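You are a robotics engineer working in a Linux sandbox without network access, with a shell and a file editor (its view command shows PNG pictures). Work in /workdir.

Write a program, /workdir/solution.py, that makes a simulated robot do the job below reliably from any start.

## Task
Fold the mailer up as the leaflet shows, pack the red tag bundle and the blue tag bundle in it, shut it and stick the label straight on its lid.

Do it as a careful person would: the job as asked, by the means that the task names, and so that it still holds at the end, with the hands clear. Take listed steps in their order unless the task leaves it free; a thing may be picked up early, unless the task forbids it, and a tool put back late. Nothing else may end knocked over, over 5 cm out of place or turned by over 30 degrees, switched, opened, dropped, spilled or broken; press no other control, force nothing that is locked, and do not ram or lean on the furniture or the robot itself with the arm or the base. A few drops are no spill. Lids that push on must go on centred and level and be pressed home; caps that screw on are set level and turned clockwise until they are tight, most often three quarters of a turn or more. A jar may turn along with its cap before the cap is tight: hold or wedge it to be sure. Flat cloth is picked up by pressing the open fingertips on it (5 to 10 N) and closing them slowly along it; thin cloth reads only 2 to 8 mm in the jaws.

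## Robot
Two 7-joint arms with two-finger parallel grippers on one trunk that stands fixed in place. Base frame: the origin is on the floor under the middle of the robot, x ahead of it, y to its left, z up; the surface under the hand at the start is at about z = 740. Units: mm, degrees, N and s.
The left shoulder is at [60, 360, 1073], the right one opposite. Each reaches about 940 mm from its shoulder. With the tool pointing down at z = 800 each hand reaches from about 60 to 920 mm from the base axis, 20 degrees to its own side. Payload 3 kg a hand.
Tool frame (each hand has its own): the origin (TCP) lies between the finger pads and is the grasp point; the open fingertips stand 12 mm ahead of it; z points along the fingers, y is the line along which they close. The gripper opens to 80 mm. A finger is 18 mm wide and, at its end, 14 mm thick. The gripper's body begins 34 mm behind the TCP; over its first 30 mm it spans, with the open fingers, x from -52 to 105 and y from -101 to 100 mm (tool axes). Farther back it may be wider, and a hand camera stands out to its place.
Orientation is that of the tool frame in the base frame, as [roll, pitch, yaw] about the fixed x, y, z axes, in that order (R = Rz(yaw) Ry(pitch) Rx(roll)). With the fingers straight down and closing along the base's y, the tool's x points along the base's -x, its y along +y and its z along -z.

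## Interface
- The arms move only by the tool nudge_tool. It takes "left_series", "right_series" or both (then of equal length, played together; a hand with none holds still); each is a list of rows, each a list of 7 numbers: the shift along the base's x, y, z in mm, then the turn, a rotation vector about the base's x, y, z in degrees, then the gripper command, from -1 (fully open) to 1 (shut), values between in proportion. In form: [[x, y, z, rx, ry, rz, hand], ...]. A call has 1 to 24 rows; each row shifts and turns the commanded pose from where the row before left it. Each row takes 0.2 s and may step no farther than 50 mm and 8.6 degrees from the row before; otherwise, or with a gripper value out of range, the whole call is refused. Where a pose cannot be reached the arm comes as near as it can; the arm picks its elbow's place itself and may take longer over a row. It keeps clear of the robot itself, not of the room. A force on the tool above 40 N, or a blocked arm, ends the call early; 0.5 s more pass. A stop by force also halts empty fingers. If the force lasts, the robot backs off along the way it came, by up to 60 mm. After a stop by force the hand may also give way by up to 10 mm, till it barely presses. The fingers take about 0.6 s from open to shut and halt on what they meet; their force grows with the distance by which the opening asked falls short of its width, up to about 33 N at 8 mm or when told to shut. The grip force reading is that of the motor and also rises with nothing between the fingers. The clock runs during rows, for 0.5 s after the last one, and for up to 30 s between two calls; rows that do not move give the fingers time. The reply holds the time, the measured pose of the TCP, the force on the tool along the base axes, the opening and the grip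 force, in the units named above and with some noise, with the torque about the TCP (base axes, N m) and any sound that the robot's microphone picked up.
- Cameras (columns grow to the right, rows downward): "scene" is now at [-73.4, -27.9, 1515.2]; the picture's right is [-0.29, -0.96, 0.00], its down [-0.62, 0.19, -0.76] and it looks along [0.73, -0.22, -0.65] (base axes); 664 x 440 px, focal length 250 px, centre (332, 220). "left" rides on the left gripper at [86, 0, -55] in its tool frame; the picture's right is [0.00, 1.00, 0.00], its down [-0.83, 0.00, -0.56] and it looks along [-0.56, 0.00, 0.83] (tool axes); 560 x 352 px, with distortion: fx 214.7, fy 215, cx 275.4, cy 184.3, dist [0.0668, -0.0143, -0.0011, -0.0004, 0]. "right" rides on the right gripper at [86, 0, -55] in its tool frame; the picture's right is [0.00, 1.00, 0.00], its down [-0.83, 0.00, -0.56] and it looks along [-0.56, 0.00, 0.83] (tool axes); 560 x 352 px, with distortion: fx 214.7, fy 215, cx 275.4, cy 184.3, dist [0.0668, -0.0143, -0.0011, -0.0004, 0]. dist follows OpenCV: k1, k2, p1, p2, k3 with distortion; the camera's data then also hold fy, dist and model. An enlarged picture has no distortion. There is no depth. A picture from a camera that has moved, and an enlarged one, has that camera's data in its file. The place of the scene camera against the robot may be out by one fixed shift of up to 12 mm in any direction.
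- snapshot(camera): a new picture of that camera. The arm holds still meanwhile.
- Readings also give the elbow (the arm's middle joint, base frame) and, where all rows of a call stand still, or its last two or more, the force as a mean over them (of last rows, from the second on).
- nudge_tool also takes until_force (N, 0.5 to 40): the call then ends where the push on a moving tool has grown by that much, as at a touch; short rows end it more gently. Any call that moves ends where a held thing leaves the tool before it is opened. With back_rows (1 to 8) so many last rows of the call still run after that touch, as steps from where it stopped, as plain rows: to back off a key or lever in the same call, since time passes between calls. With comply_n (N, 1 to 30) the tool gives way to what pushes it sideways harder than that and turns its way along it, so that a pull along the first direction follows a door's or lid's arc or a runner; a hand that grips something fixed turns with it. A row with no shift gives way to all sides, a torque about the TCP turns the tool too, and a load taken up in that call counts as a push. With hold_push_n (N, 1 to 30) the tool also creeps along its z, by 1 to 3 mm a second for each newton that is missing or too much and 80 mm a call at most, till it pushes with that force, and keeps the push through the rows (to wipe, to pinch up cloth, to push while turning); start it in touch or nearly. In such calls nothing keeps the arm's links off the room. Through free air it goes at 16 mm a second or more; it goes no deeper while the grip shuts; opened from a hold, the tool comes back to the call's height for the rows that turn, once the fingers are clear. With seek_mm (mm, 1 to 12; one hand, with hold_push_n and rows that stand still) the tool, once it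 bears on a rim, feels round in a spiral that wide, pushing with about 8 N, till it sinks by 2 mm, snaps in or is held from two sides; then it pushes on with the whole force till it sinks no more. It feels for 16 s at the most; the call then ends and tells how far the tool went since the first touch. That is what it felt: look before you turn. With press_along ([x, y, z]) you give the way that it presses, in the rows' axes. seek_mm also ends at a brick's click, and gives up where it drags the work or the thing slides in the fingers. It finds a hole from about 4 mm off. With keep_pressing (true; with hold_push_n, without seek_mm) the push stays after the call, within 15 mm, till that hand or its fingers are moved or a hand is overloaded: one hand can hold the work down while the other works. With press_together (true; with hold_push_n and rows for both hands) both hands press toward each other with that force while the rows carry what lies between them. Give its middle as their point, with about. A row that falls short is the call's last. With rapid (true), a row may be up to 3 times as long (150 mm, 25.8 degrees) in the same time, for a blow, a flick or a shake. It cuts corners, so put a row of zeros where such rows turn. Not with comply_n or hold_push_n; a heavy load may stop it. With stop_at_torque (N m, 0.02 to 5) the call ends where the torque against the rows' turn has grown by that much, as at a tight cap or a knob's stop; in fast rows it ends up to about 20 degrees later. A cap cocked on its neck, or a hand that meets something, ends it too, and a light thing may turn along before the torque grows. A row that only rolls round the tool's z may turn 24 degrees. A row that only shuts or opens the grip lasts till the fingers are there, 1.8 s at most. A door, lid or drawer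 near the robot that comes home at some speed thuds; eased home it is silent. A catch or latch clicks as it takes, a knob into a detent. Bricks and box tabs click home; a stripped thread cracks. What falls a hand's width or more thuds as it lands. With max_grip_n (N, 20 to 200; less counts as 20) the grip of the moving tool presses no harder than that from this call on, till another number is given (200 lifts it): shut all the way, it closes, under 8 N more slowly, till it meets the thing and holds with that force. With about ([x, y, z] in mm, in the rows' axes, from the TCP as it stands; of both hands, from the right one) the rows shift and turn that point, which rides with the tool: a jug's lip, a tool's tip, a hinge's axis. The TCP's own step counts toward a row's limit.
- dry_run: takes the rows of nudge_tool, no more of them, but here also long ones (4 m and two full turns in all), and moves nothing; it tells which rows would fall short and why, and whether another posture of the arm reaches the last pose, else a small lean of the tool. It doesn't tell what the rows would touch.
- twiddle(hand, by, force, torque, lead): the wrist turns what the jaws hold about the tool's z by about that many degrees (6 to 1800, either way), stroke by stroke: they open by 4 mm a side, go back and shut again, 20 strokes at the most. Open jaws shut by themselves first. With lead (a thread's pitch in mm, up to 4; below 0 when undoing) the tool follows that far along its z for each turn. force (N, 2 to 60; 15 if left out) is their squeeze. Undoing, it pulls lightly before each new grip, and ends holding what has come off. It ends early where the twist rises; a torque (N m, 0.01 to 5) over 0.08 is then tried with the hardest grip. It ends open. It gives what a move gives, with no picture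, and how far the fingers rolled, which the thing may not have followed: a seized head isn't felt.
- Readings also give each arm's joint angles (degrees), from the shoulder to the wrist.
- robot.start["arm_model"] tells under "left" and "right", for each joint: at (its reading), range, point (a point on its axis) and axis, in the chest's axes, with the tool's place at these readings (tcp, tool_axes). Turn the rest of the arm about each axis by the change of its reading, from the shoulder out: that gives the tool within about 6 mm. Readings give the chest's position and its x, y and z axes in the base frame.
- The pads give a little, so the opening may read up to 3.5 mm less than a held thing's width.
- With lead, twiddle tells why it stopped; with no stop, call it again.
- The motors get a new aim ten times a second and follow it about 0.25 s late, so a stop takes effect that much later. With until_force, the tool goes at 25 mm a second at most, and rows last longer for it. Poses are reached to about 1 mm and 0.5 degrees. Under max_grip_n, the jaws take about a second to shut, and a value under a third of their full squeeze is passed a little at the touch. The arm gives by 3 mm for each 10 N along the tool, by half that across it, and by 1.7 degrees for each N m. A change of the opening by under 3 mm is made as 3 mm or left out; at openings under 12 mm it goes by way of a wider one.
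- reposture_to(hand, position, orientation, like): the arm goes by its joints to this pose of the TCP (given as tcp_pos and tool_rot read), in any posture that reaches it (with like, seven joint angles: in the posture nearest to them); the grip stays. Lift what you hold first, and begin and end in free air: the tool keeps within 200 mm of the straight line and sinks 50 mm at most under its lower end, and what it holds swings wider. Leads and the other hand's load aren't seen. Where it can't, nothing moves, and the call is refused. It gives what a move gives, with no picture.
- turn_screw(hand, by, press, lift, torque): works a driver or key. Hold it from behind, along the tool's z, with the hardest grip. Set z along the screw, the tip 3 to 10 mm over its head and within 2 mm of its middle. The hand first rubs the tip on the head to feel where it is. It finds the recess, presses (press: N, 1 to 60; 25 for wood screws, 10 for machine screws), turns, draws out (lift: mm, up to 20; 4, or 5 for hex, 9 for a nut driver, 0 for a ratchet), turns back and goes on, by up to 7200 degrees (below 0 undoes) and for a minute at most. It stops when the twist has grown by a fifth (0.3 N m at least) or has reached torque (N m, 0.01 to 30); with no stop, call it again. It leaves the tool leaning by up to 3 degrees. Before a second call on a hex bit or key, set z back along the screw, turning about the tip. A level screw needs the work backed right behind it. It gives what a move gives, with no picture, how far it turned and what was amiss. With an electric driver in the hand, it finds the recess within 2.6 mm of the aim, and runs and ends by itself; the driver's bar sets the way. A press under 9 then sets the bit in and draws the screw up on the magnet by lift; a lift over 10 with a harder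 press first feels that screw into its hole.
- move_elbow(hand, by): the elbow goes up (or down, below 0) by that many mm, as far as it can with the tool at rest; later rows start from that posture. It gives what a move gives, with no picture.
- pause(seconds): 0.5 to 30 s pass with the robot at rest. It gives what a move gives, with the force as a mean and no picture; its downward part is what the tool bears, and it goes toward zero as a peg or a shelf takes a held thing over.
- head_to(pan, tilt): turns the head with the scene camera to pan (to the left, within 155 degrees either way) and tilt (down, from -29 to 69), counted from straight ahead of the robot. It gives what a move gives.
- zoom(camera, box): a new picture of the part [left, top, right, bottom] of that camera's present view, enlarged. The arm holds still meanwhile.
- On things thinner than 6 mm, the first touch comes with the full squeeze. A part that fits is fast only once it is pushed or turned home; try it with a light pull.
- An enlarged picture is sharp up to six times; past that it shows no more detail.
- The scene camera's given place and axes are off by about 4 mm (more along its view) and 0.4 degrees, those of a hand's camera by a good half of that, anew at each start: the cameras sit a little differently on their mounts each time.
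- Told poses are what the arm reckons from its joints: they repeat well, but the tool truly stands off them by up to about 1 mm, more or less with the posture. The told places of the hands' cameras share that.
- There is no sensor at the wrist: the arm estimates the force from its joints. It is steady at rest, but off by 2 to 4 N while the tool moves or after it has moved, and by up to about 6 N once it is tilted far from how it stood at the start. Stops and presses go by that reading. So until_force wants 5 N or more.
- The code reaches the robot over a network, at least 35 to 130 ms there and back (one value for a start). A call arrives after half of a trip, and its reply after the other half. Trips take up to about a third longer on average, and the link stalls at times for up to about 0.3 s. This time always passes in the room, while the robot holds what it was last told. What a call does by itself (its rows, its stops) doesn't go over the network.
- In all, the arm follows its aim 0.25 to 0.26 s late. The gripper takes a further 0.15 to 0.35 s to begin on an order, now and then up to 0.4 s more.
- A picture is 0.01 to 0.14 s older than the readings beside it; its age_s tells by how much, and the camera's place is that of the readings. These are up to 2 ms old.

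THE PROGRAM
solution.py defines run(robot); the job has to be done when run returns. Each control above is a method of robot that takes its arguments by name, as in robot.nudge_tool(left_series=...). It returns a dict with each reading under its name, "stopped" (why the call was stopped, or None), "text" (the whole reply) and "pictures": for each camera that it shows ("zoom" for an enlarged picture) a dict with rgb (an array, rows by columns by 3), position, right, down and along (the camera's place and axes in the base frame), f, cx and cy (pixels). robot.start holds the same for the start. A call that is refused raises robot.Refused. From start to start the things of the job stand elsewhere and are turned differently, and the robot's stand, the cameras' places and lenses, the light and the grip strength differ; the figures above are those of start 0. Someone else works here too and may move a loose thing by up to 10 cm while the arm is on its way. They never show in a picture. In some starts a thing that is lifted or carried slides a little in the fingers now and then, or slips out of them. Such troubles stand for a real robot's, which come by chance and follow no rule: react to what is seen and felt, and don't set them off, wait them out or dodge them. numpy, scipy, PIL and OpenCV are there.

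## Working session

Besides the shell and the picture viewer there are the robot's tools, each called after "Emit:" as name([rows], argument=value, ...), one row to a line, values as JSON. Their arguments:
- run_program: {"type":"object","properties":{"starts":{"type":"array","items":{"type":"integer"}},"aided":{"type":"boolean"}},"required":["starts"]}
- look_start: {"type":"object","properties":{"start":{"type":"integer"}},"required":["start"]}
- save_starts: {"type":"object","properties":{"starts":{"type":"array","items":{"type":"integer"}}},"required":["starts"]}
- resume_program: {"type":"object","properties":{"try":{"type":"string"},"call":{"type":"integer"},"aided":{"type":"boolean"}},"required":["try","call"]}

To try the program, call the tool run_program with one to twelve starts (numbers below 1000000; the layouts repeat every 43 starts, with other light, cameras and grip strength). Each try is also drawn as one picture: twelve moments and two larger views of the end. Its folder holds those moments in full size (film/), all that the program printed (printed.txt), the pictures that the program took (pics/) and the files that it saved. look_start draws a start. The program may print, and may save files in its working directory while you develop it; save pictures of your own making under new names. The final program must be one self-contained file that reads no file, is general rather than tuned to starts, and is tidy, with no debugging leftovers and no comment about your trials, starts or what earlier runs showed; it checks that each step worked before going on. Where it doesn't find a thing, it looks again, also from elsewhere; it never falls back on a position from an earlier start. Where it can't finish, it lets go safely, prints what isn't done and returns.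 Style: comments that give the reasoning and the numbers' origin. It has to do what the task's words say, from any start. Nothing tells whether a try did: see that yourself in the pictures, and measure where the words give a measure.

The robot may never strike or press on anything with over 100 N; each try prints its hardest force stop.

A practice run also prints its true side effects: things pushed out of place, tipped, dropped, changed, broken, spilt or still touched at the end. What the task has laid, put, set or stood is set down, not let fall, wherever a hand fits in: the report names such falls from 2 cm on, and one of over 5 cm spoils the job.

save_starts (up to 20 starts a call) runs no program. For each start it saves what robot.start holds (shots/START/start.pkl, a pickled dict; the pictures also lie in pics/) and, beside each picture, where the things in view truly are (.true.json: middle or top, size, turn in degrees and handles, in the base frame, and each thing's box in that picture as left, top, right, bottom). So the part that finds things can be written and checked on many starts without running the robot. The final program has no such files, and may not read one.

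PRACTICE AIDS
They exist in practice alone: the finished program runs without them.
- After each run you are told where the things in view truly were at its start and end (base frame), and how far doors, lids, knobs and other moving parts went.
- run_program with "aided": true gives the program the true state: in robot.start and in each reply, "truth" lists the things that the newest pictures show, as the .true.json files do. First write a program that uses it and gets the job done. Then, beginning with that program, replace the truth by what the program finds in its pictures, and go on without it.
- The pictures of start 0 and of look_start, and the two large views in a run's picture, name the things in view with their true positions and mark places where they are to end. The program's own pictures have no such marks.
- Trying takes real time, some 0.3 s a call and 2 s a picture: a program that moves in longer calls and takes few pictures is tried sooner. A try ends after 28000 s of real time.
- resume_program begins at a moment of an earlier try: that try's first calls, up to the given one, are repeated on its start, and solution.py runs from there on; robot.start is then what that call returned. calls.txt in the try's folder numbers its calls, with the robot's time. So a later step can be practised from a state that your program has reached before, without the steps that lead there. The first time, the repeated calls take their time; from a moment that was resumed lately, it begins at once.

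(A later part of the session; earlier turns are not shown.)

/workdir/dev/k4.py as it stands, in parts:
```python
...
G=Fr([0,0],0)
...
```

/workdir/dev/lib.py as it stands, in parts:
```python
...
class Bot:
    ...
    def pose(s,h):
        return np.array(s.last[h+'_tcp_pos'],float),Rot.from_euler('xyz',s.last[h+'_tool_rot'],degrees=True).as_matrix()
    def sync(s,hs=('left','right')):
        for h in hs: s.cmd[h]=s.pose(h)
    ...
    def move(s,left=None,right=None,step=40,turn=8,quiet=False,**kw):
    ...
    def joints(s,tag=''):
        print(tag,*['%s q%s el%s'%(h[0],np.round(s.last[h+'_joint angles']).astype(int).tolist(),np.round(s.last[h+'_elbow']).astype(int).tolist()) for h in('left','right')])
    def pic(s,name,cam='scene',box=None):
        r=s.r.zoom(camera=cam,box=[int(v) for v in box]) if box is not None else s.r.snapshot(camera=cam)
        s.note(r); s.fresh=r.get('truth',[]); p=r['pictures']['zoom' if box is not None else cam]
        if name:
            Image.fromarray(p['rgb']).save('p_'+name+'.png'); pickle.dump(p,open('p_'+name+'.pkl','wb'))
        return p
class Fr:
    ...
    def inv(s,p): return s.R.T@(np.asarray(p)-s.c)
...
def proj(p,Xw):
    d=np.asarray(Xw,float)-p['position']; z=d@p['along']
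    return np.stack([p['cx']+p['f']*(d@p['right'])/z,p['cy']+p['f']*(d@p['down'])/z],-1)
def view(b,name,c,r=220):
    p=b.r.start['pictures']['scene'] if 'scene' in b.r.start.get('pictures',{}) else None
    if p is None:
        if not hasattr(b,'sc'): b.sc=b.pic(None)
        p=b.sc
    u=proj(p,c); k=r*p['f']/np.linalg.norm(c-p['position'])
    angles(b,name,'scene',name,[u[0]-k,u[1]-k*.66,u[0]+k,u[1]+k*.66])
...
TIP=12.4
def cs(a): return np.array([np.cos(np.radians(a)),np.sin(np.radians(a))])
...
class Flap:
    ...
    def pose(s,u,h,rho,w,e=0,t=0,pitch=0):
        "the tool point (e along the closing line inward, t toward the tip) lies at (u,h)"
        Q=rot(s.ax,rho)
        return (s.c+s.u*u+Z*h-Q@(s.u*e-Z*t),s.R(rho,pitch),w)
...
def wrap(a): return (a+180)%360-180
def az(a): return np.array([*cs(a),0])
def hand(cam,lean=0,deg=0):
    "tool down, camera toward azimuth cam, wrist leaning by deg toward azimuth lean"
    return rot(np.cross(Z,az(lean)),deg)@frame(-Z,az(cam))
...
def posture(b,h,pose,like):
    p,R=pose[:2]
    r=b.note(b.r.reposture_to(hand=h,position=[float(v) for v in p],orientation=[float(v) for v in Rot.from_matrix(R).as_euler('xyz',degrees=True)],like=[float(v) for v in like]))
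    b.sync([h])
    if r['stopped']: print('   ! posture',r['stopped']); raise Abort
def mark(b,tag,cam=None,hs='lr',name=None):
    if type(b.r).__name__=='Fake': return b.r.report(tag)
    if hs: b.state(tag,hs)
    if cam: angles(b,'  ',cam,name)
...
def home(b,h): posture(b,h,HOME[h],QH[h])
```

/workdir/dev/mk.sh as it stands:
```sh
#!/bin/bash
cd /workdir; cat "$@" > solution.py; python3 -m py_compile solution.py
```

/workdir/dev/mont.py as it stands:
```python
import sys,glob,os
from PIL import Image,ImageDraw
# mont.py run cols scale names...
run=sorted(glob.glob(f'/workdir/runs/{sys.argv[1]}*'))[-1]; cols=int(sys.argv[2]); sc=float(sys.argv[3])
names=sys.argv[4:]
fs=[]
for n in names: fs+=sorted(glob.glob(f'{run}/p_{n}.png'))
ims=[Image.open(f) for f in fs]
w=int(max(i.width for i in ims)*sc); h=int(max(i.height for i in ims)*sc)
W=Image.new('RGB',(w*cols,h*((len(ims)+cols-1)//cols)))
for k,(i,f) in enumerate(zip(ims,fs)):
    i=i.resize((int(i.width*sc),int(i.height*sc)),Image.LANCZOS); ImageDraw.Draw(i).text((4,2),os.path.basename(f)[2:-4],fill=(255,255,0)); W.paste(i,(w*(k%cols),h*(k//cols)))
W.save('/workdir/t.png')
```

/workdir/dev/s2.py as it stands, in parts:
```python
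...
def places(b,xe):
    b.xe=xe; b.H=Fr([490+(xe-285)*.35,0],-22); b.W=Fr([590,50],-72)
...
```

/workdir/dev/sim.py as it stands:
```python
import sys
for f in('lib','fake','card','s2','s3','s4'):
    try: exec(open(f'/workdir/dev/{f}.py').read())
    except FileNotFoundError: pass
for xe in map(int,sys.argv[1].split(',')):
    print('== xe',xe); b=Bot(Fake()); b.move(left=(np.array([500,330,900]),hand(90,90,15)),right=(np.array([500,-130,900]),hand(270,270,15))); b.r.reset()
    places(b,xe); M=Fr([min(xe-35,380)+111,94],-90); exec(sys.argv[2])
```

View /workdir/t.png

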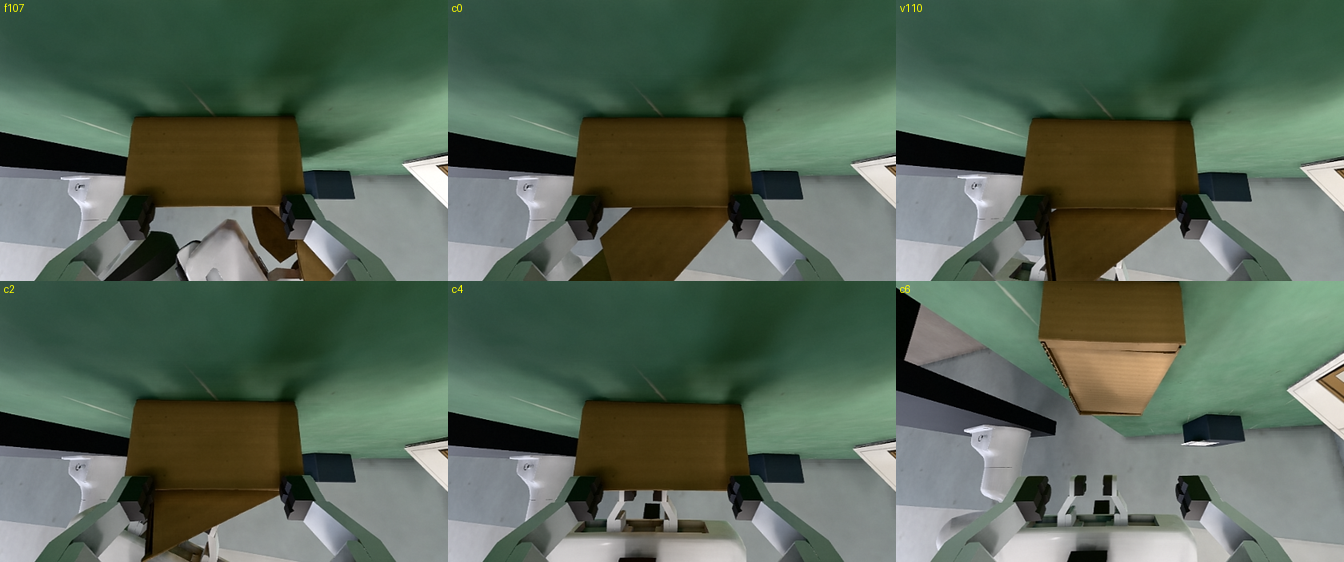

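View /workdir/runs/084_start9/film.png

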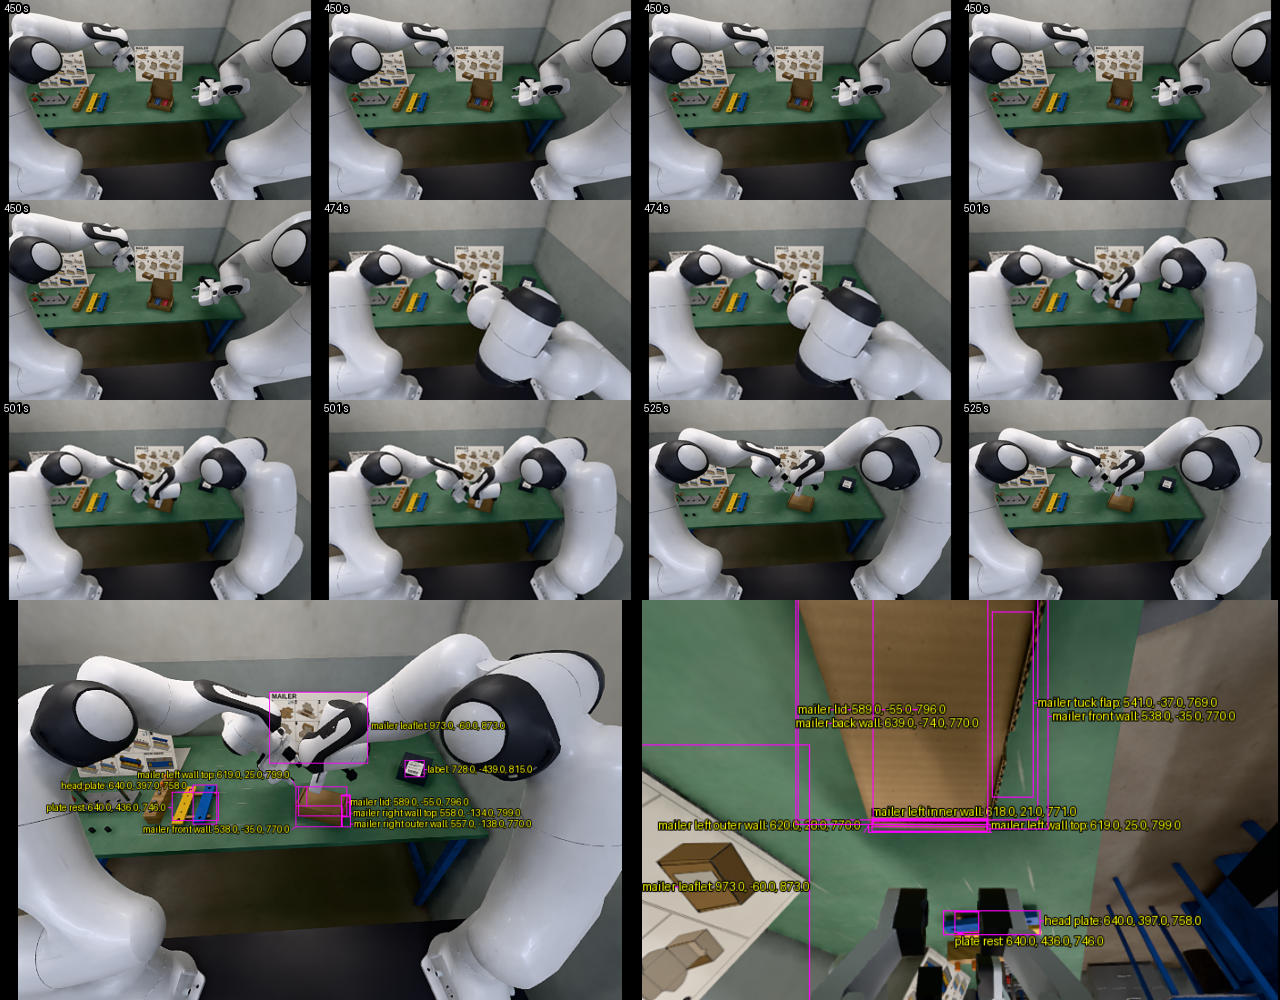

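```bash
cd /workdir; cat > dev/r.py <<'E'
def run(robot):
    b=Bot(robot); places(b,437); home(b,'left'); home(b,'right'); b.pic('s')
    for n in('label','label feeder'): print(b.T[n])
    L=b.T['label']; c=np.array(L['centre']); a=L['yaw']
    view(b,'z',c,110)
    b.move(right=(c+Z*130+az(a+90+180)*0,hand(a-90),80)); b.pic('top','right'); b.joints()
    b.move(right=(c+Z*30+az(a-90)*70,hand(a-90,a-90,40),80)); b.pic('front','right');b.joints()
    b.move(right=(c+Z*130,hand(a-90),80))
    b.move(right=(c+Z*60+az(a-180)*110,hand(a-180,a-180,20),80)); b.pic('side','right'); b.pic('sidez','right',[160,40,400,200]);b.joints()
E
dev/mk.sh dev/lib.py dev/s2.py dev/s3.py dev/s4.py dev/r.py; python3 - <<'E'
import json,glob
for s in range(43):
    T={}
    for f in glob.glob(f'/workdir/shots/{s}/pics/*.true.json'):
        d=json.load(open(f)); d=d if isinstance(d,list) else d.get('things',d)
        for x in d: T[x['name']]=x
    l=T.get('label'); f=T.get('label feeder')
    print(s,l and ([round(v) for v in l['centre']],round(l['yaw'])),f and ([round(v) for v in f['centre']],round(f['yaw'])))
print(l,f)
E
```

```text
0 ([594, -340, 815], -71) ([632, -327, 777], -71)
1 ([648, -492, 815], -115) ([685, -510, 777], -115)
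2 ([677, -467, 815], -72) None
3 ([659, -448, 815], -98) ([699, -453, 777], -98)
4 ([657, -557, 815], -91) None
5 ([613, -294, 815], -110) ([651, -307, 777], -110)
6 ([405, -515, 815], -73) ([444, -503, 777], -73)
7 ([555, -459, 815], -71) ([593, -445, 777], -71)
8 ([498, -342, 815], -102) ([538, -351, 777], -102)
9 ([728, -439, 815], -119) ([764, -458, 777], -119)
10 ([638, -460, 815], -109) None
11 ([686, -556, 815], -75) None
12 ([730, -439, 815], -91) None
13 ([753, -452, 815], -121) None
14 ([474, -522, 815], -96) ([514, -527, 777], -96)
15 ([668, -434, 815], -115) None
16 ([579, -456, 815], -55) ([612, -432, 777], -55)
17 ([795, -522, 815], -74) None
18 ([539, -425, 815], -73) ([578, -413, 777], -73)
19 ([675, -418, 815], -94) ([716, -420, 777], -94)
20 ([637, -421, 815], -64) None
21 ([560, -412, 815], -80) ([600, -405, 777], -80)
22 ([590, -419, 815], -106) ([629, -430, 777], -106)
23 ([595, -436, 815], -70) ([633, -423, 777], -70)
24 ([559, -483, 815], -64) ([596, -466, 777], -64)
25 ([591, -361, 815], -103) ([631, -370, 777], -103)
26 ([488, -504, 815], -115) ([525, -521, 777], -115)
27 ([439, -499, 815], -62) ([475, -480, 777], -62)
28 ([506, -463, 815], -108) ([545, -475, 777], -108)
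29 ([725, -357, 815], -51) None
30 ([497, -407, 815], -81) ([537, -401, 777], -81)
31 ([608, -415, 815], -101) ([648, -422, 777], -101)
32 ([772, -404, 815], -94) None
33 ([650, -345, 815], -120) ([685, -365, 777], -120)
34 ([650, -268, 815], -83) ([690, -263, 777], -83)
35 ([618, -477, 815], -61) ([654, -457, 777], -61)
36 ([563, -539, 815], -69) ([601, -524, 777], -69)
37 ([598, -354, 815], -58) ([632, -332, 777], -58)
38 ([624, -447, 815], -115) ([660, -464, 777], -115)
39 ([515, -558, 815], -86) ([555, -555, 777], -86)
40 ([606, -386, 815], -109) ([645, -400, 777], -109)
41 ([595, -363, 815], -110) ([633, -377, 777], -110)
42 ([420, -399, 815], -106) ([459, -410, 777], -106)
{'name': 'label', 'centre': [420.0, -399.0, 815.0], 'size': [60.0, 85.0, 0.0], 'yaw': -106.0, 'tilt': 0, 'foot_top_z': [814.0, 816.0]} {'name': 'label feeder', 'centre': [459.0, -410.0, 777.0], 'size': [120.0, 118.0, 75.0], 'yaw': -106.0, 'tilt': 0, 'foot_top_z': [740.0, 815.0]}
```

Emit:
resume_program(try="084_start9", call=310, aided=true)

```text
start 9: the program ran to its end; ended at 543 s after 13 calls; force stops 0; side effects: none; picture: runs/085_start9/film.png
truly, at the start (base frame, mm): mailer middle [561.0, -145.0, 741.0], turned -88.0 degrees; red tag bundle middle [630.0, 182.0, 748.0], turned -117.0 degrees; mailer inside top [565.0, -145.0, 743.0], turned -88.0 degrees; blue tag bundle middle [755.0, 134.0, 748.0], turned -159.0 degrees; label middle [728.0, -439.0, 815.0], turned -119.0 degrees; mailer right back ear middle [646.0, -251.0, 741.0], turned to 0.0 degrees (shut 90.0, open 0.0); mailer right wall top middle [566.0, -294.0, 741.0], turned to 0.0 degrees (shut 90.0, open 0.0); mailer right inner wall middle [567.0, -326.0, 741.0], turned to 0.0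 degrees (shut 90.0, open 0.0); mailer right outer wall middle [565.0, -262.0, 741.0], turned to -0.0 degrees (shut 90.0, open 0.0); mailer right lid wing middle [728.0, -238.0, 741.0], turned to 0.0 degrees (shut 90.0, open 0.0); mailer right front ear middle [483.0, -257.0, 741.0], turned to -0.0 degrees (shut 90.0, open 0.0); mailer back wall middle [644.0, -143.0, 741.0], turned to -0.0 degrees (shut 90.0, open 0.0); label feeder middle [764.0, -458.0, 777.0], turned -119.0 degrees; mailer lid middle [724.0, -140.0, 741.0], turned to -0.0 degrees (shut 90.0, open 0.0); mailer left inner wall middle [555.0, 35.0, 741.0], turned to 0.0 degrees (shut 90.0, open 0.0); mailer front wall middle [479.0, -148.0, 741.0], turned to 0.0 degrees (shut 90.0, open 0.0)
truly, at the end (base frame, mm): label middle [728.0, -439.0, 815.0], turned -119.0 degrees; label feeder middle [764.0, -458.0, 777.0], turned -119.0 degrees; mailer right wall top middle [558.0, -134.0, 799.0], turned to 87.1 degrees (shut 90.0, open 0.0); mailer right outer wall middle [557.0, -138.0, 770.0], turned to 89.5 degrees (shut 90.0, open 0.0); stripper plate middle [640.0, 475.0, 756.0], turned 0.0 degrees; mailer back wall middle [639.0, -74.0, 770.0], turned to 91.0 degrees (shut 90.0, open 0.0); mailer right inner wall middle [560.0, -131.0, 771.0], turned to 92.2 degrees (shut 90.0, open 0.0); head plate middle [640.0, 397.0, 758.0], turned 0.0 degrees; plate rest middle [640.0, 436.0, 746.0], turned -90.0 degrees; mailer leaflet middle [973.0, -60.0, 873.0], turned -94.0 degrees; punch block middle [675.0, 570.0, 762.0], turned -90.0 degrees; mailer lid middle [589.0, -55.0, 796.0], turned to 91.5 degrees (shut 90.0, open 0.0); mailer front wall middle [538.0, -35.0, 770.0], turned to 89.3 degrees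 (shut 90.0, open 0.0); mailer left lid wing middle [617.0, 17.0, 775.0], turned to 88.9 degrees (shut 90.0, open 0.0); mailer left wall top middle [619.0, 25.0, 799.0], turned to 87.9 degrees (shut 90.0, open 0.0); mailer left outer wall middle [620.0, 28.0, 770.0], turned to 89.5 degrees (shut 90.0, open 0.0)
truly, parts that move: mailer right back ear turns from 90 (shut) to 0 (open) degrees: 0 at the start, 0 to 0 on the way, 0 at the end; mailer right wall top turns from 90 (shut) to 0 (open) degrees: 0 at the start, 0 to 87.1 on the way, 87.1 at the end; mailer right inner wall turns from 90 (shut) to 0 (open) degrees: 0 at the start, 0 to 92.2 on the way, 92.2 at the end; mailer right outer wall turns from 90 (shut) to 0 (open) degrees: -0 at the start, -0 to 89.5 on the way, 89.5 at the end; mailer right lid wing turns from 90 (shut) to 0 (open) degrees: 0 at the start, 0 to 90.8 on the way, 90.7 at the end; mailer right front ear turns from 90 (shut) to 0 (open) degrees: -0 at the start, -0 to 89.5 on the way, 89.5 at the end; mailer back wall turns from 90 (shut) to 0 (open) degrees: -0 at the start, -0 to 91.3 on the way, 91 at the end; mailer lid turns from 90 (shut) to 0 (open) degrees: -0 at the start, -47.1 to 91.5 on the way, 91.5 at the end
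{'name': 'label', 'centre': [728.0, -439.0, 815.0], 'size': [60.0, 85.0, 0.0], 'yaw': -119.0, 'tilt': 0, 'foot_top_z': [814.0, 816.0]}
{'name': 'label feeder', 'centre': [764.0, -458.0, 777.0], 'size': [120.0, 118.0, 75.0], 'yaw': -119.0, 'tilt': 0, 'foot_top_z': [740.0, 815.0]}
z BW=91 L=92 RIW=92 RLW=91 ROW=90 RWT=87 @589,-55,741 y-111 t0
 l q[-17, -18, 2, 145, 1, 53, -16] el[40, 350, 1399] r q[-6, 29, -1, 96, 1, 54, 21] el[284, -385, 1309]
 l q[-17, -18, 2, 145, 1, 54, -16] el[40, 350, 1399] r q[45, 43, -52, 132, -26, -17, 68] el[284, -226, 1269]
 l q[-17, -18, 2, 145, 1, 54, -16] el[40, 351, 1399] r q[25, 56, -32, 68, 10, 72, 118] el[351, -270, 1192]
```

```bash
cd /workdir; python3 dev/mont.py 085 3 0.9 s z top front side sidez
```

```text
(no output)
```

View /workdir/t.png

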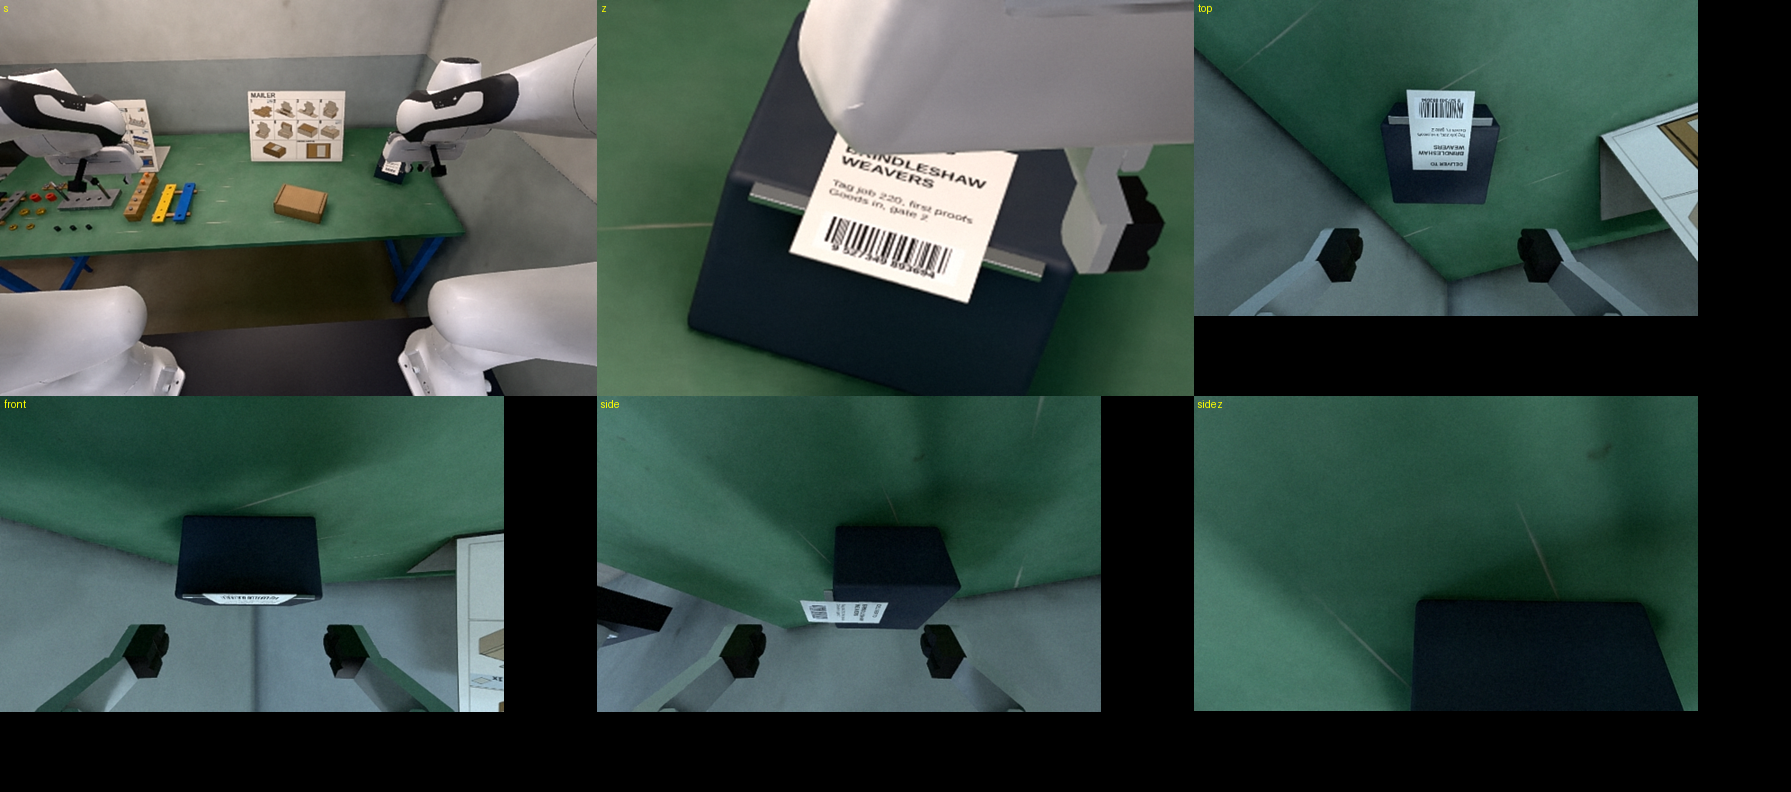

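```bash
cd /workdir; ls start0/pics; python3 - <<'E'
import json,glob
names=set()
for f in glob.glob('/workdir/shots/*/pics/*.true.json'):
    d=json.load(open(f)); d=d if isinstance(d,list) else d.get('things',d)
    for x in d: names.add(x['name'])
print(sorted(names))
E
cat > dev/r.py <<'E'
def run(robot):
    b=Bot(robot); places(b,437); p=b.pic('s'); c=np.array(b.T['mailer leaflet']['centre']); print(b.T['mailer leaflet'])
    u=proj(p,c); b.pic('l1','scene',[u[0]-62,u[1]-42,u[0]+62,u[1]+42]); b.pic('l2','scene',[u[0]-50,u[1]-2,u[0]+50,u[1]+42])
    b.move(right=(np.array([790,-100,880.]),hand(90+90,180,25),80)); p=b.pic('l3','right'); u=proj(p,c+[-35,-30,-70]); print(u)
    b.pic('l4','right',[max(u[0]-80,0),max(u[1]-50,0),u[0]+80,min(u[1]+50,352)])
E
dev/mk.sh dev/lib.py dev/s2.py dev/s3.py dev/s4.py dev/r.py; head -3 runs/085_start9/calls.txt | tail -1; sed -n 310,314p runs/085_start9/calls.txt; ls runs/0*/p_*leaf* 2>/dev/null | head
```

```text
000_left.json
000_left.png
000_right.json
000_right.png
000_scene.json
000_scene.png
['blue tag bundle', 'head plate', 'label', 'label feeder', 'mailer', 'mailer back wall', 'mailer front wall', 'mailer inside', 'mailer leaflet', 'mailer left back ear', 'mailer left front ear', 'mailer left inner wall', 'mailer left lid wing', 'mailer left outer wall', 'mailer left wall top', 'mailer lid', 'mailer right back ear', 'mailer right front ear', 'mailer right inner wall', 'mailer right lid wing', 'mailer right outer wall', 'mailer right wall top', 'mailer tuck flap', 'plate rest', 'red tag bundle', 'stripper plate']
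3 11.7 s nudge_tool
310 525.1 s snapshot
311 528.2 s reposture_to
312 530.3 s reposture_to
313 530.4 s snapshot
314 530.7 s snapshot
```

Emit:
resume_program(try="085_start9", call=312, aided=true)

```text
start 9: the program crashed; ended at 530 s after 1 calls; force stops 0; side effects: none; picture: runs/086_start9/film.png
truly, at the start (base frame, mm): mailer middle [561.0, -145.0, 741.0], turned -88.0 degrees; red tag bundle middle [630.0, 182.0, 748.0], turned -117.0 degrees; mailer inside top [565.0, -145.0, 743.0], turned -88.0 degrees; blue tag bundle middle [755.0, 134.0, 748.0], turned -159.0 degrees; label middle [728.0, -439.0, 815.0], turned -119.0 degrees; mailer right back ear middle [646.0, -251.0, 741.0], turned to 0.0 degrees (shut 90.0, open 0.0); mailer right wall top middle [566.0, -294.0, 741.0], turned to 0.0 degrees (shut 90.0, open 0.0); mailer right inner wall middle [567.0, -326.0, 741.0], turned to 0.0 degrees (shut 90.0, open 0.0); mailer right outer wall middle [565.0, -262.0, 741.0], turned to -0.0 degrees (shut 90.0, open 0.0); mailer right lid wing middle [728.0, -238.0, 741.0], turned to 0.0 degrees (shut 90.0, open 0.0); mailer right front ear middle [483.0, -257.0, 741.0], turned to -0.0 degrees (shut 90.0, open 0.0); mailer back wall middle [644.0, -143.0, 741.0], turned to -0.0 degrees (shut 90.0, open 0.0); label feeder middle [764.0, -458.0, 777.0], turned -119.0 degrees; mailer lid middle [724.0, -140.0, 741.0], turned to -0.0 degrees (shut 90.0, open 0.0); mailer left inner wall middle [555.0, 35.0, 741.0], turned to 0.0 degrees (shut 90.0, open 0.0); mailer front wall middle [479.0, -148.0, 741.0], turned to 0.0 degrees (shut 90.0, open 0.0)
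truly, at the end (base frame, mm): label middle [728.0, -439.0, 815.0], turned -119.0 degrees; stripper plate middle [640.0, 475.0, 756.0], turned 0.0 degrees; head plate middle [640.0, 397.0, 758.0], turned 0.0 degrees; plate rest middle [640.0, 436.0, 746.0], turned -90.0 degrees; mailer right wall top middle [558.0, -134.0, 799.0], turned to 87.1 degrees (shut 90.0, open 0.0); punch block middle [675.0, 570.0, 762.0], turned -90.0 degrees; mailer right outer wall middle [557.0, -138.0, 770.0], turned to 89.5 degrees (shut 90.0, open 0.0); mailer right inner wall middle [560.0, -131.0, 771.0], turned to 92.2 degrees (shut 90.0, open 0.0); mailer right lid wing middle [562.0, -127.0, 775.0], turned to 90.7 degrees (shut 90.0, open 0.0); label feeder middle [764.0, -458.0, 777.0], turned -119.0 degrees; mailer lid middle [589.0, -55.0, 796.0], turned to 91.5 degrees (shut 90.0, open 0.0); mailer back wall middle [639.0, -74.0, 770.0], turned to 91.0 degrees (shut 90.0, open 0.0); mailer front wall middle [538.0, -35.0, 770.0], turned to 89.3 degrees (shut 90.0, open 0.0); mailer tuck flap middle [541.0, -37.0, 769.0], turned to 88.1 degrees (shut 90.0, open 0.0)
truly, parts that move: mailer right back ear turns from 90 (shut) to 0 (open) degrees: 0 at the start, 0 to 0 on the way, 0 at the end; mailer right wall top turns from 90 (shut) to 0 (open) degrees: 0 at the start, 0 to 87.1 on the way, 87.1 at the end; mailer right inner wall turns from 90 (shut) to 0 (open) degrees: 0 at the start, 0 to 92.2 on the way, 92.2 at the end; mailer right outer wall turns from 90 (shut) to 0 (open) degrees: -0 at the start, -0 to 89.5 on the way, 89.5 at the end; mailer right lid wing turns from 90 (shut) to 0 (open) degrees: 0 at the start, 0 to 90.7 on the way, 90.7 at the end;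 mailer right front ear turns from 90 (shut) to 0 (open) degrees: -0 at the start, -0 to -0 on the way, -0 at the end; mailer back wall turns from 90 (shut) to 0 (open) degrees: -0 at the start, -0 to 91 on the way, 91 at the end; mailer lid turns from 90 (shut) to 0 (open) degrees: -0 at the start, -0 to 91.5 on the way, 91.5 at the end
Traceback (most recent call last):
  File "solution.py", line 329, in run
    b=Bot(robot); places(b,437); p=b.pic('s'); c=np.array(b.T['mailer leaflet']['centre']); print(b.T['mailer leaflet'])
                                                          ~~~^^^^^^^^^^^^^^^^^^
KeyError: 'mailer leaflet'
```

```bash
cd /workdir; cat > dev/s5.py <<'E'
def label_pinch(L,y,z,rho,w=0,x=0):
    "the fingertips at (y,z) of the frame L, pointing toward +y and down"
    return Flap(L(x,0,0),L.d(0,-1),L.d(1,0)).pose(-y,z,rho,w,0,TIP)
def take_label(b,L,rho=58):
    b.M=L; go=lambda l,**k:b.move(right=l,**k)
    p,R,_=label_pinch(L,-30.5,75,rho)
    posture(b,'right',(p-R[:,2]*60+Z*30,R),[-5,40,-10,110,110,40,-170]); b.joints()
    go([(p-R[:,2]*40,R,30)]*2); b.sync(['right']); go([(p,R,30)]*2,step=15); mark(b,'at','right','r',name='l0')
    go([(p,R,0)]*5); mark(b,'pinch','right','r',name='l1'); print(b.T['label'])
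    for a in(15,30,45):
        go([label_pinch(L,42.5-73*cs(a)[0],75+73*cs(a)[1],rho)]*2,step=5); mark(b,'peel','right','r',name='l%d'%a); print(b.T['label'])
    go([label_pinch(L,-20,190,rho)]*2,step=10); mark(b,'up','right','r',name='l9'); print(b.T['label'])
E
cat > dev/r.py <<'E'
def run(robot):
    b=Bot(robot); places(b,437); b.only=['-']; p=b.pic('s'); c=np.array([973,-60,873.])
    u=proj(p,c); b.pic('f1','scene',[u[0]-62,u[1]-42,u[0]+62,u[1]+42]); b.pic('f2','scene',[u[0]-45,u[1]+8,u[0]+45,u[1]+42])
    take_label(b,Fr([728,-439],-119)); view(b,'z',b.pose('right')[0],130)
E
dev/mk.sh dev/lib.py dev/s2.py dev/s5.py dev/r.py; sed -i "s/'s3','s4'/'s3','s4','s5'/" dev/sim.py; V=1 python3 dev/sim.py 437 "b.T['label']=0; home(b,'left'); home(b,'right'); b.r.reset(); take_label(b,Fr([728,-439],-119))" | grep -v '^0'
```

```text
== xe 437
 l q[-13, -18, -2, 145, -1, 54, -14] el[39, 357, 1399] r q[75, 69, -67, 120, 154, 8, -168] el[211, -83, 1158]
at         gap  304 upper/upper   L  29@4 R   6@5 low  80 wall  74 e0 [-13,-18,-2,145,-1,54,-14] [66,79,-63,109,158,10,-166]
pinch      gap  317 base/upper    L  29@4 R   6@5 low  80 wall  74 e0 [-13,-18,-2,145,-1,54,-14] [66,79,-63,109,158,10,-166]
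peel       gap  319 base/upper    L  29@4 R   7@5 low  85 wall  73 e0 [-13,-18,-2,145,-1,54,-14] [65,76,-63,110,155,9,-166]
peel       gap  325 base/upper    L  29@4 R   9@5 low 104 wall  69 e0 [-13,-18,-2,145,-1,54,-14] [64,73,-64,109,153,9,-166]
peel       gap  335 base/upper    L  29@4 R  12@5 low 121 wall  64 e0 [-13,-18,-2,145,-1,54,-14] [62,71,-64,108,150,8,-166]
up         gap  338 elbow/upper   L  29@4 R   9@8 low 141 wall  64 e0 [-13,-18,-2,145,-1,54,-14] [65,60,-66,112,143,4,-168]
```

Emit:
resume_program(try="085_start9", call=312, aided=true)

```text
start 9: the program ran to its end; ended at 550 s after 19 calls; force stops 0; side effects: order label is still touched; picture: runs/087_start9/film.png
truly, at the start (base frame, mm): mailer middle [561.0, -145.0, 741.0], turned -88.0 degrees; red tag bundle middle [630.0, 182.0, 748.0], turned -117.0 degrees; mailer inside top [565.0, -145.0, 743.0], turned -88.0 degrees; blue tag bundle middle [755.0, 134.0, 748.0], turned -159.0 degrees; label middle [728.0, -439.0, 815.0], turned -119.0 degrees; mailer right back ear middle [646.0, -251.0, 741.0], turned to 0.0 degrees (shut 90.0, open 0.0); mailer right wall top middle [566.0, -294.0, 741.0], turned to 0.0 degrees (shut 90.0, open 0.0); mailer right inner wall middle [567.0, -326.0, 741.0], turned to 0.0 degrees (shut 90.0, open 0.0); mailer right outer wall middle [565.0, -262.0, 741.0], turned to -0.0 degrees (shut 90.0, open 0.0); mailer right lid wing middle [728.0, -238.0, 741.0], turned to 0.0 degrees (shut 90.0, open 0.0); mailer right front ear middle [483.0, -257.0, 741.0], turned to -0.0 degrees (shut 90.0, open 0.0); mailer back wall middle [644.0, -143.0, 741.0], turned to -0.0 degrees (shut 90.0, open 0.0); label feeder middle [764.0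, -458.0, 777.0], turned -119.0 degrees; mailer lid middle [724.0, -140.0, 741.0], turned to -0.0 degrees (shut 90.0, open 0.0); mailer left inner wall middle [555.0, 35.0, 741.0], turned to 0.0 degrees (shut 90.0, open 0.0); mailer front wall middle [479.0, -148.0, 741.0], turned to 0.0 degrees (shut 90.0, open 0.0)
truly, at the end (base frame, mm): label middle [732.0, -440.0, 911.0], turned -119.0 degrees; label feeder middle [764.0, -458.0, 777.0], turned -119.0 degrees; stripper plate middle [640.0, 475.0, 756.0], turned 0.0 degrees; head plate middle [640.0, 397.0, 758.0], turned 0.0 degrees; plate rest middle [640.0, 436.0, 746.0], turned -90.0 degrees; mailer right wall top middle [558.0, -134.0, 799.0], turned to 87.1 degrees (shut 90.0, open 0.0); punch block middle [675.0, 570.0, 762.0], turned -90.0 degrees; mailer right inner wall middle [560.0, -131.0, 771.0], turned to 92.2 degrees (shut 90.0, open 0.0); mailer back wall middle [639.0, -74.0, 770.0], turned to 91.0 degrees (shut 90.0, open 0.0); mailer lid middle [589.0, -55.0, 796.0], turned to 91.5 degrees (shut 90.0, open 0.0)
truly, parts that move: mailer right back ear turns from 90 (shut) to 0 (open) degrees: 0 at the start, 0 to 0 on the way, 0 at the end; mailer right wall top turns from 90 (shut) to 0 (open) degrees: 0 at the start, 0 to 87.1 on the way, 87.1 at the end; mailer right inner wall turns from 90 (shut) to 0 (open) degrees: 0 at the start, 0 to 92.2 on the way, 92.2 at the end; mailer right outer wall turns from 90 (shut) to 0 (open) degrees: -0 at the start, -0 to 89.5 on the way, 89.5 at the end; mailer right lid wing turns from 90 (shut) to 0 (open) degrees: 0 at the start, 0 to 0 on the way, 0 at the end; mailer right front ear turns from 90 (shut) to 0 (open) degrees: -0 at the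 start, -0 to -0 on the way, -0 at the end; mailer back wall turns from 90 (shut) to 0 (open) degrees: -0 at the start, -0 to 91 on the way, 91 at the end; mailer lid turns from 90 (shut) to 0 (open) degrees: -0 at the start, -0 to 91.5 on the way, 91.5 at the end
 l q[-17, -18, 2, 145, 1, 54, -16] el[40, 350, 1399] r q[73, 65, -66, 119, 162, 6, -179] el[219, -94, 1177]
at r 0.1,-41.2,81.5 e0.1,-0.2,-0.1 F0.2,-0.2,-3.1 w30.1 g0
    []
pinch r -0.2,-39.8,90.3 e-0.2,1.2,8.7 F0.2,3.4,15.1 w0.4 g40
    []
{'name': 'label', 'centre': [730.0, -439.0, 822.0], 'size': [60.0, 85.0, 0.0], 'yaw': -119.0, 'tilt': 0, 'foot_top_z': [815.0, 829.0]}
peel r 0.3,-38.8,100.5 e0.3,-0.3,0.0 F0.2,0.0,-1.5 w0.2 g39
    []
{'name': 'label', 'centre': [730.0, -440.0, 827.0], 'size': [60.0, 85.0, 0.0], 'yaw': -119.0, 'tilt': 14, 'foot_top_z': [815.0, 839.0]}
peel r -0.5,-31.4,118.3 e-0.5,-0.2,0.2 F-1.0,-0.3,-1.4 w0.2 g40
    []
{'name': 'label', 'centre': [734.0, -441.0, 836.0], 'size': [60.0, 85.0, 0.0], 'yaw': -119.0, 'tilt': 29, 'foot_top_z': [815.0, 857.0]}
peel r -0.2,-19.8,133.1 e-0.2,-0.2,-0.1 F0.2,0.5,-0.7 w0.2 g40
    []
{'name': 'label', 'centre': [741.0, -445.0, 847.0], 'size': [60.0, 85.0, 0.0], 'yaw': -119.0, 'tilt': 38, 'foot_top_z': [821.0, 872.0]}
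up r -0.2,-31.2,197.1 e-0.2,-0.7,0.5 F0.7,0.5,-2.6 w0.2 g40
    []
{'name': 'label', 'centre': [732.0, -440.0, 911.0], 'size': [60.0, 85.0, 0.0], 'yaw': -119.0, 'tilt': 38, 'foot_top_z': [886.0, 936.0]}
z  []
```

```bash
cd /workdir; python3 dev/mont.py 087 3 0.85 f1 f2 z l0 l1 l15 l30 l45 l9
```

```text
(no output)
```

View /workdir/t.png

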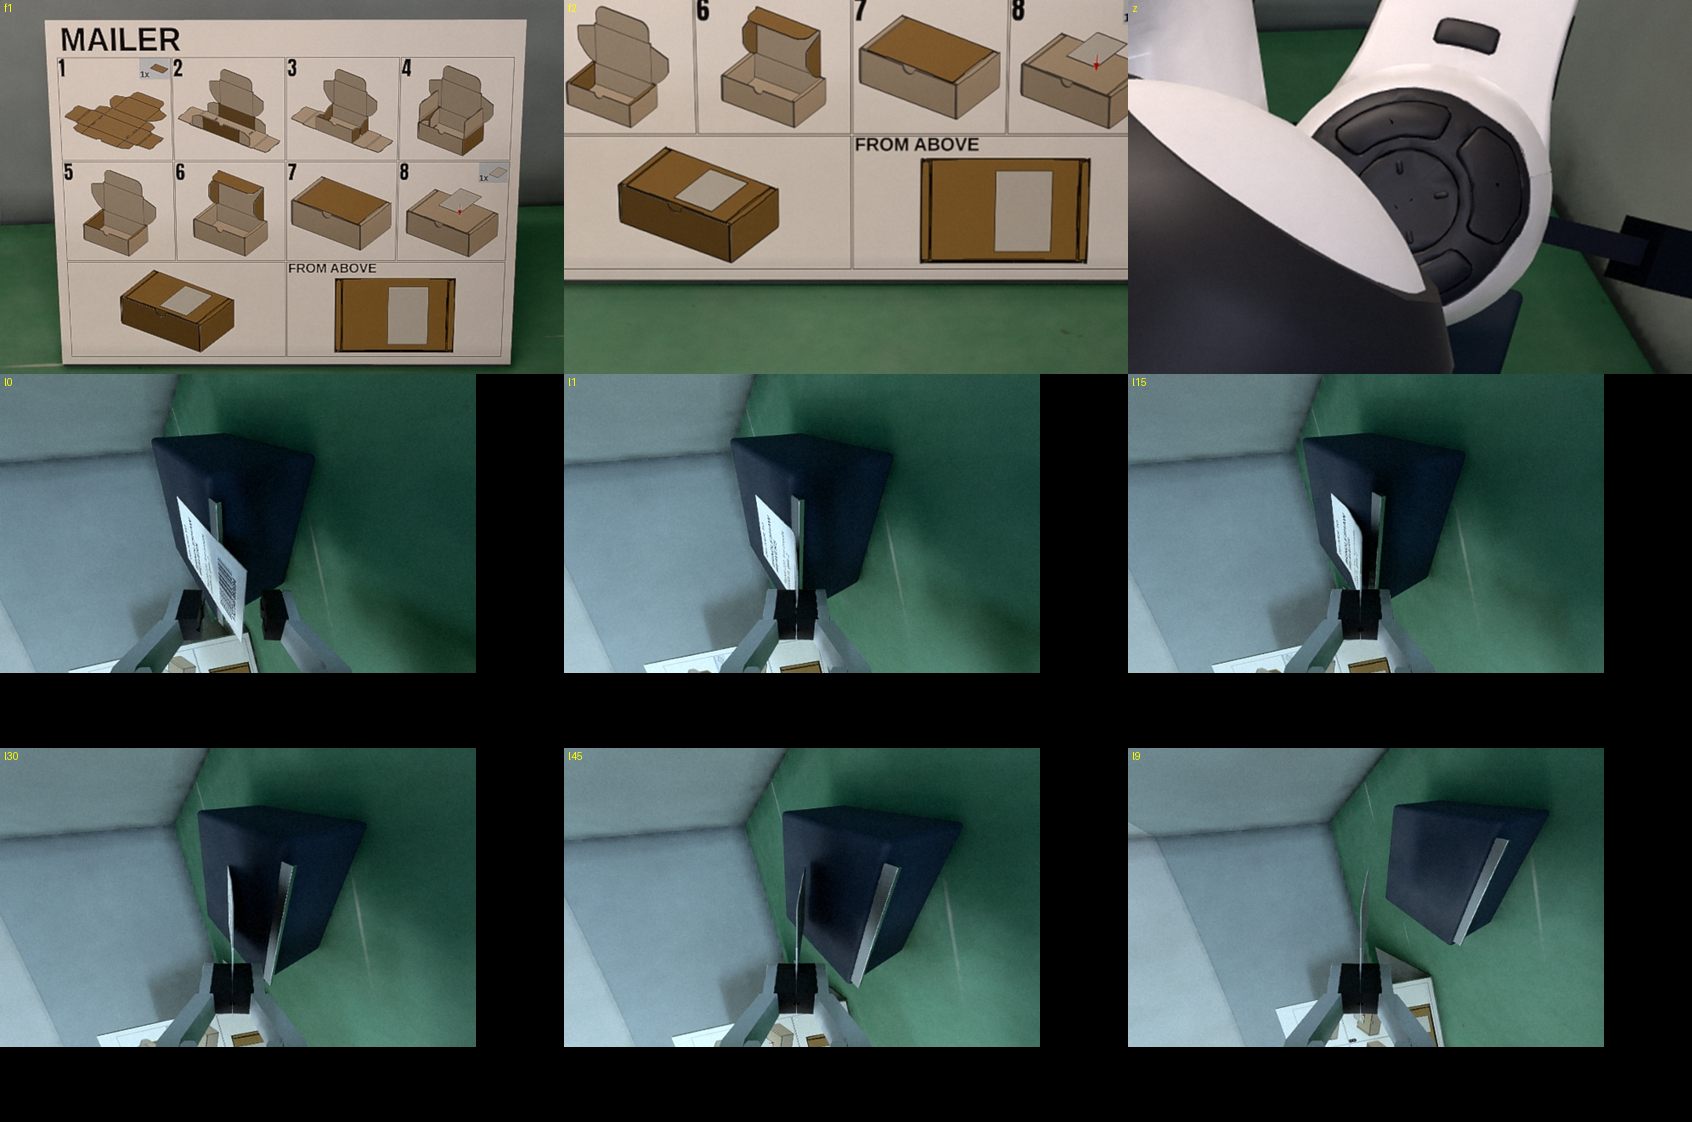

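```bash
cd /workdir; cat >> dev/s5.py <<'E'
def lab(b,G):
    t=b.T['label']; print('    label',G.inv(t['centre']),'yaw',wrap(t['yaw']-G.yaw),'tilt',t['tilt'],np.array(t['foot_top_z'])-740)
def put_label(b,G,rho=58,X=20.5):
    b.M=G; go=lambda l,**k:b.move(right=l,**k)
    at=lambda a,dz=0,w=0:label_pinch(G,42.5-73*cs(a)[0],59.5+73*cs(a)[1]+dz,rho,w,X)
    go([at(37,70),at(37,15)]); mark(b,'over','right','r',name='m0'); lab(b,G)
    for a in(37,30,20,11): go([at(a)]*2,step=3); mark(b,'lay','right','r',name='m%d'%a); lab(b,G)
    p,R,_=at(11); c=R[:,1]*np.sign(R[2,1])
    go([(p+c*t/2,R,t) for t in(0,0,0,4,8,12,16,16,16)]); mark(b,'open','right','r',name='n0'); lab(b,G)
    for d in(6,12,25): go([(p+c*8+G.d(0,-d,0),R,16)]*2,step=2); mark(b,'slide','right','r',name='n%d'%d); lab(b,G)
    go([(p+G.d(0,-40,60),)]); mark(b,'off','right','r',name='n99'); lab(b,G)
E
cat > dev/r.py <<'E'
def run(robot):
    b=Bot(robot); places(b,437); b.only=['-']; put_label(b,Fr([589,-55],-111))
E
dev/mk.sh dev/lib.py dev/s2.py dev/s5.py dev/r.py; tail -4 runs/087_start9/calls.txt
```

```text
328 549.3 s nudge_tool
329 549.5 s snapshot
330 549.8 s snapshot
331 549.9 s zoom
```

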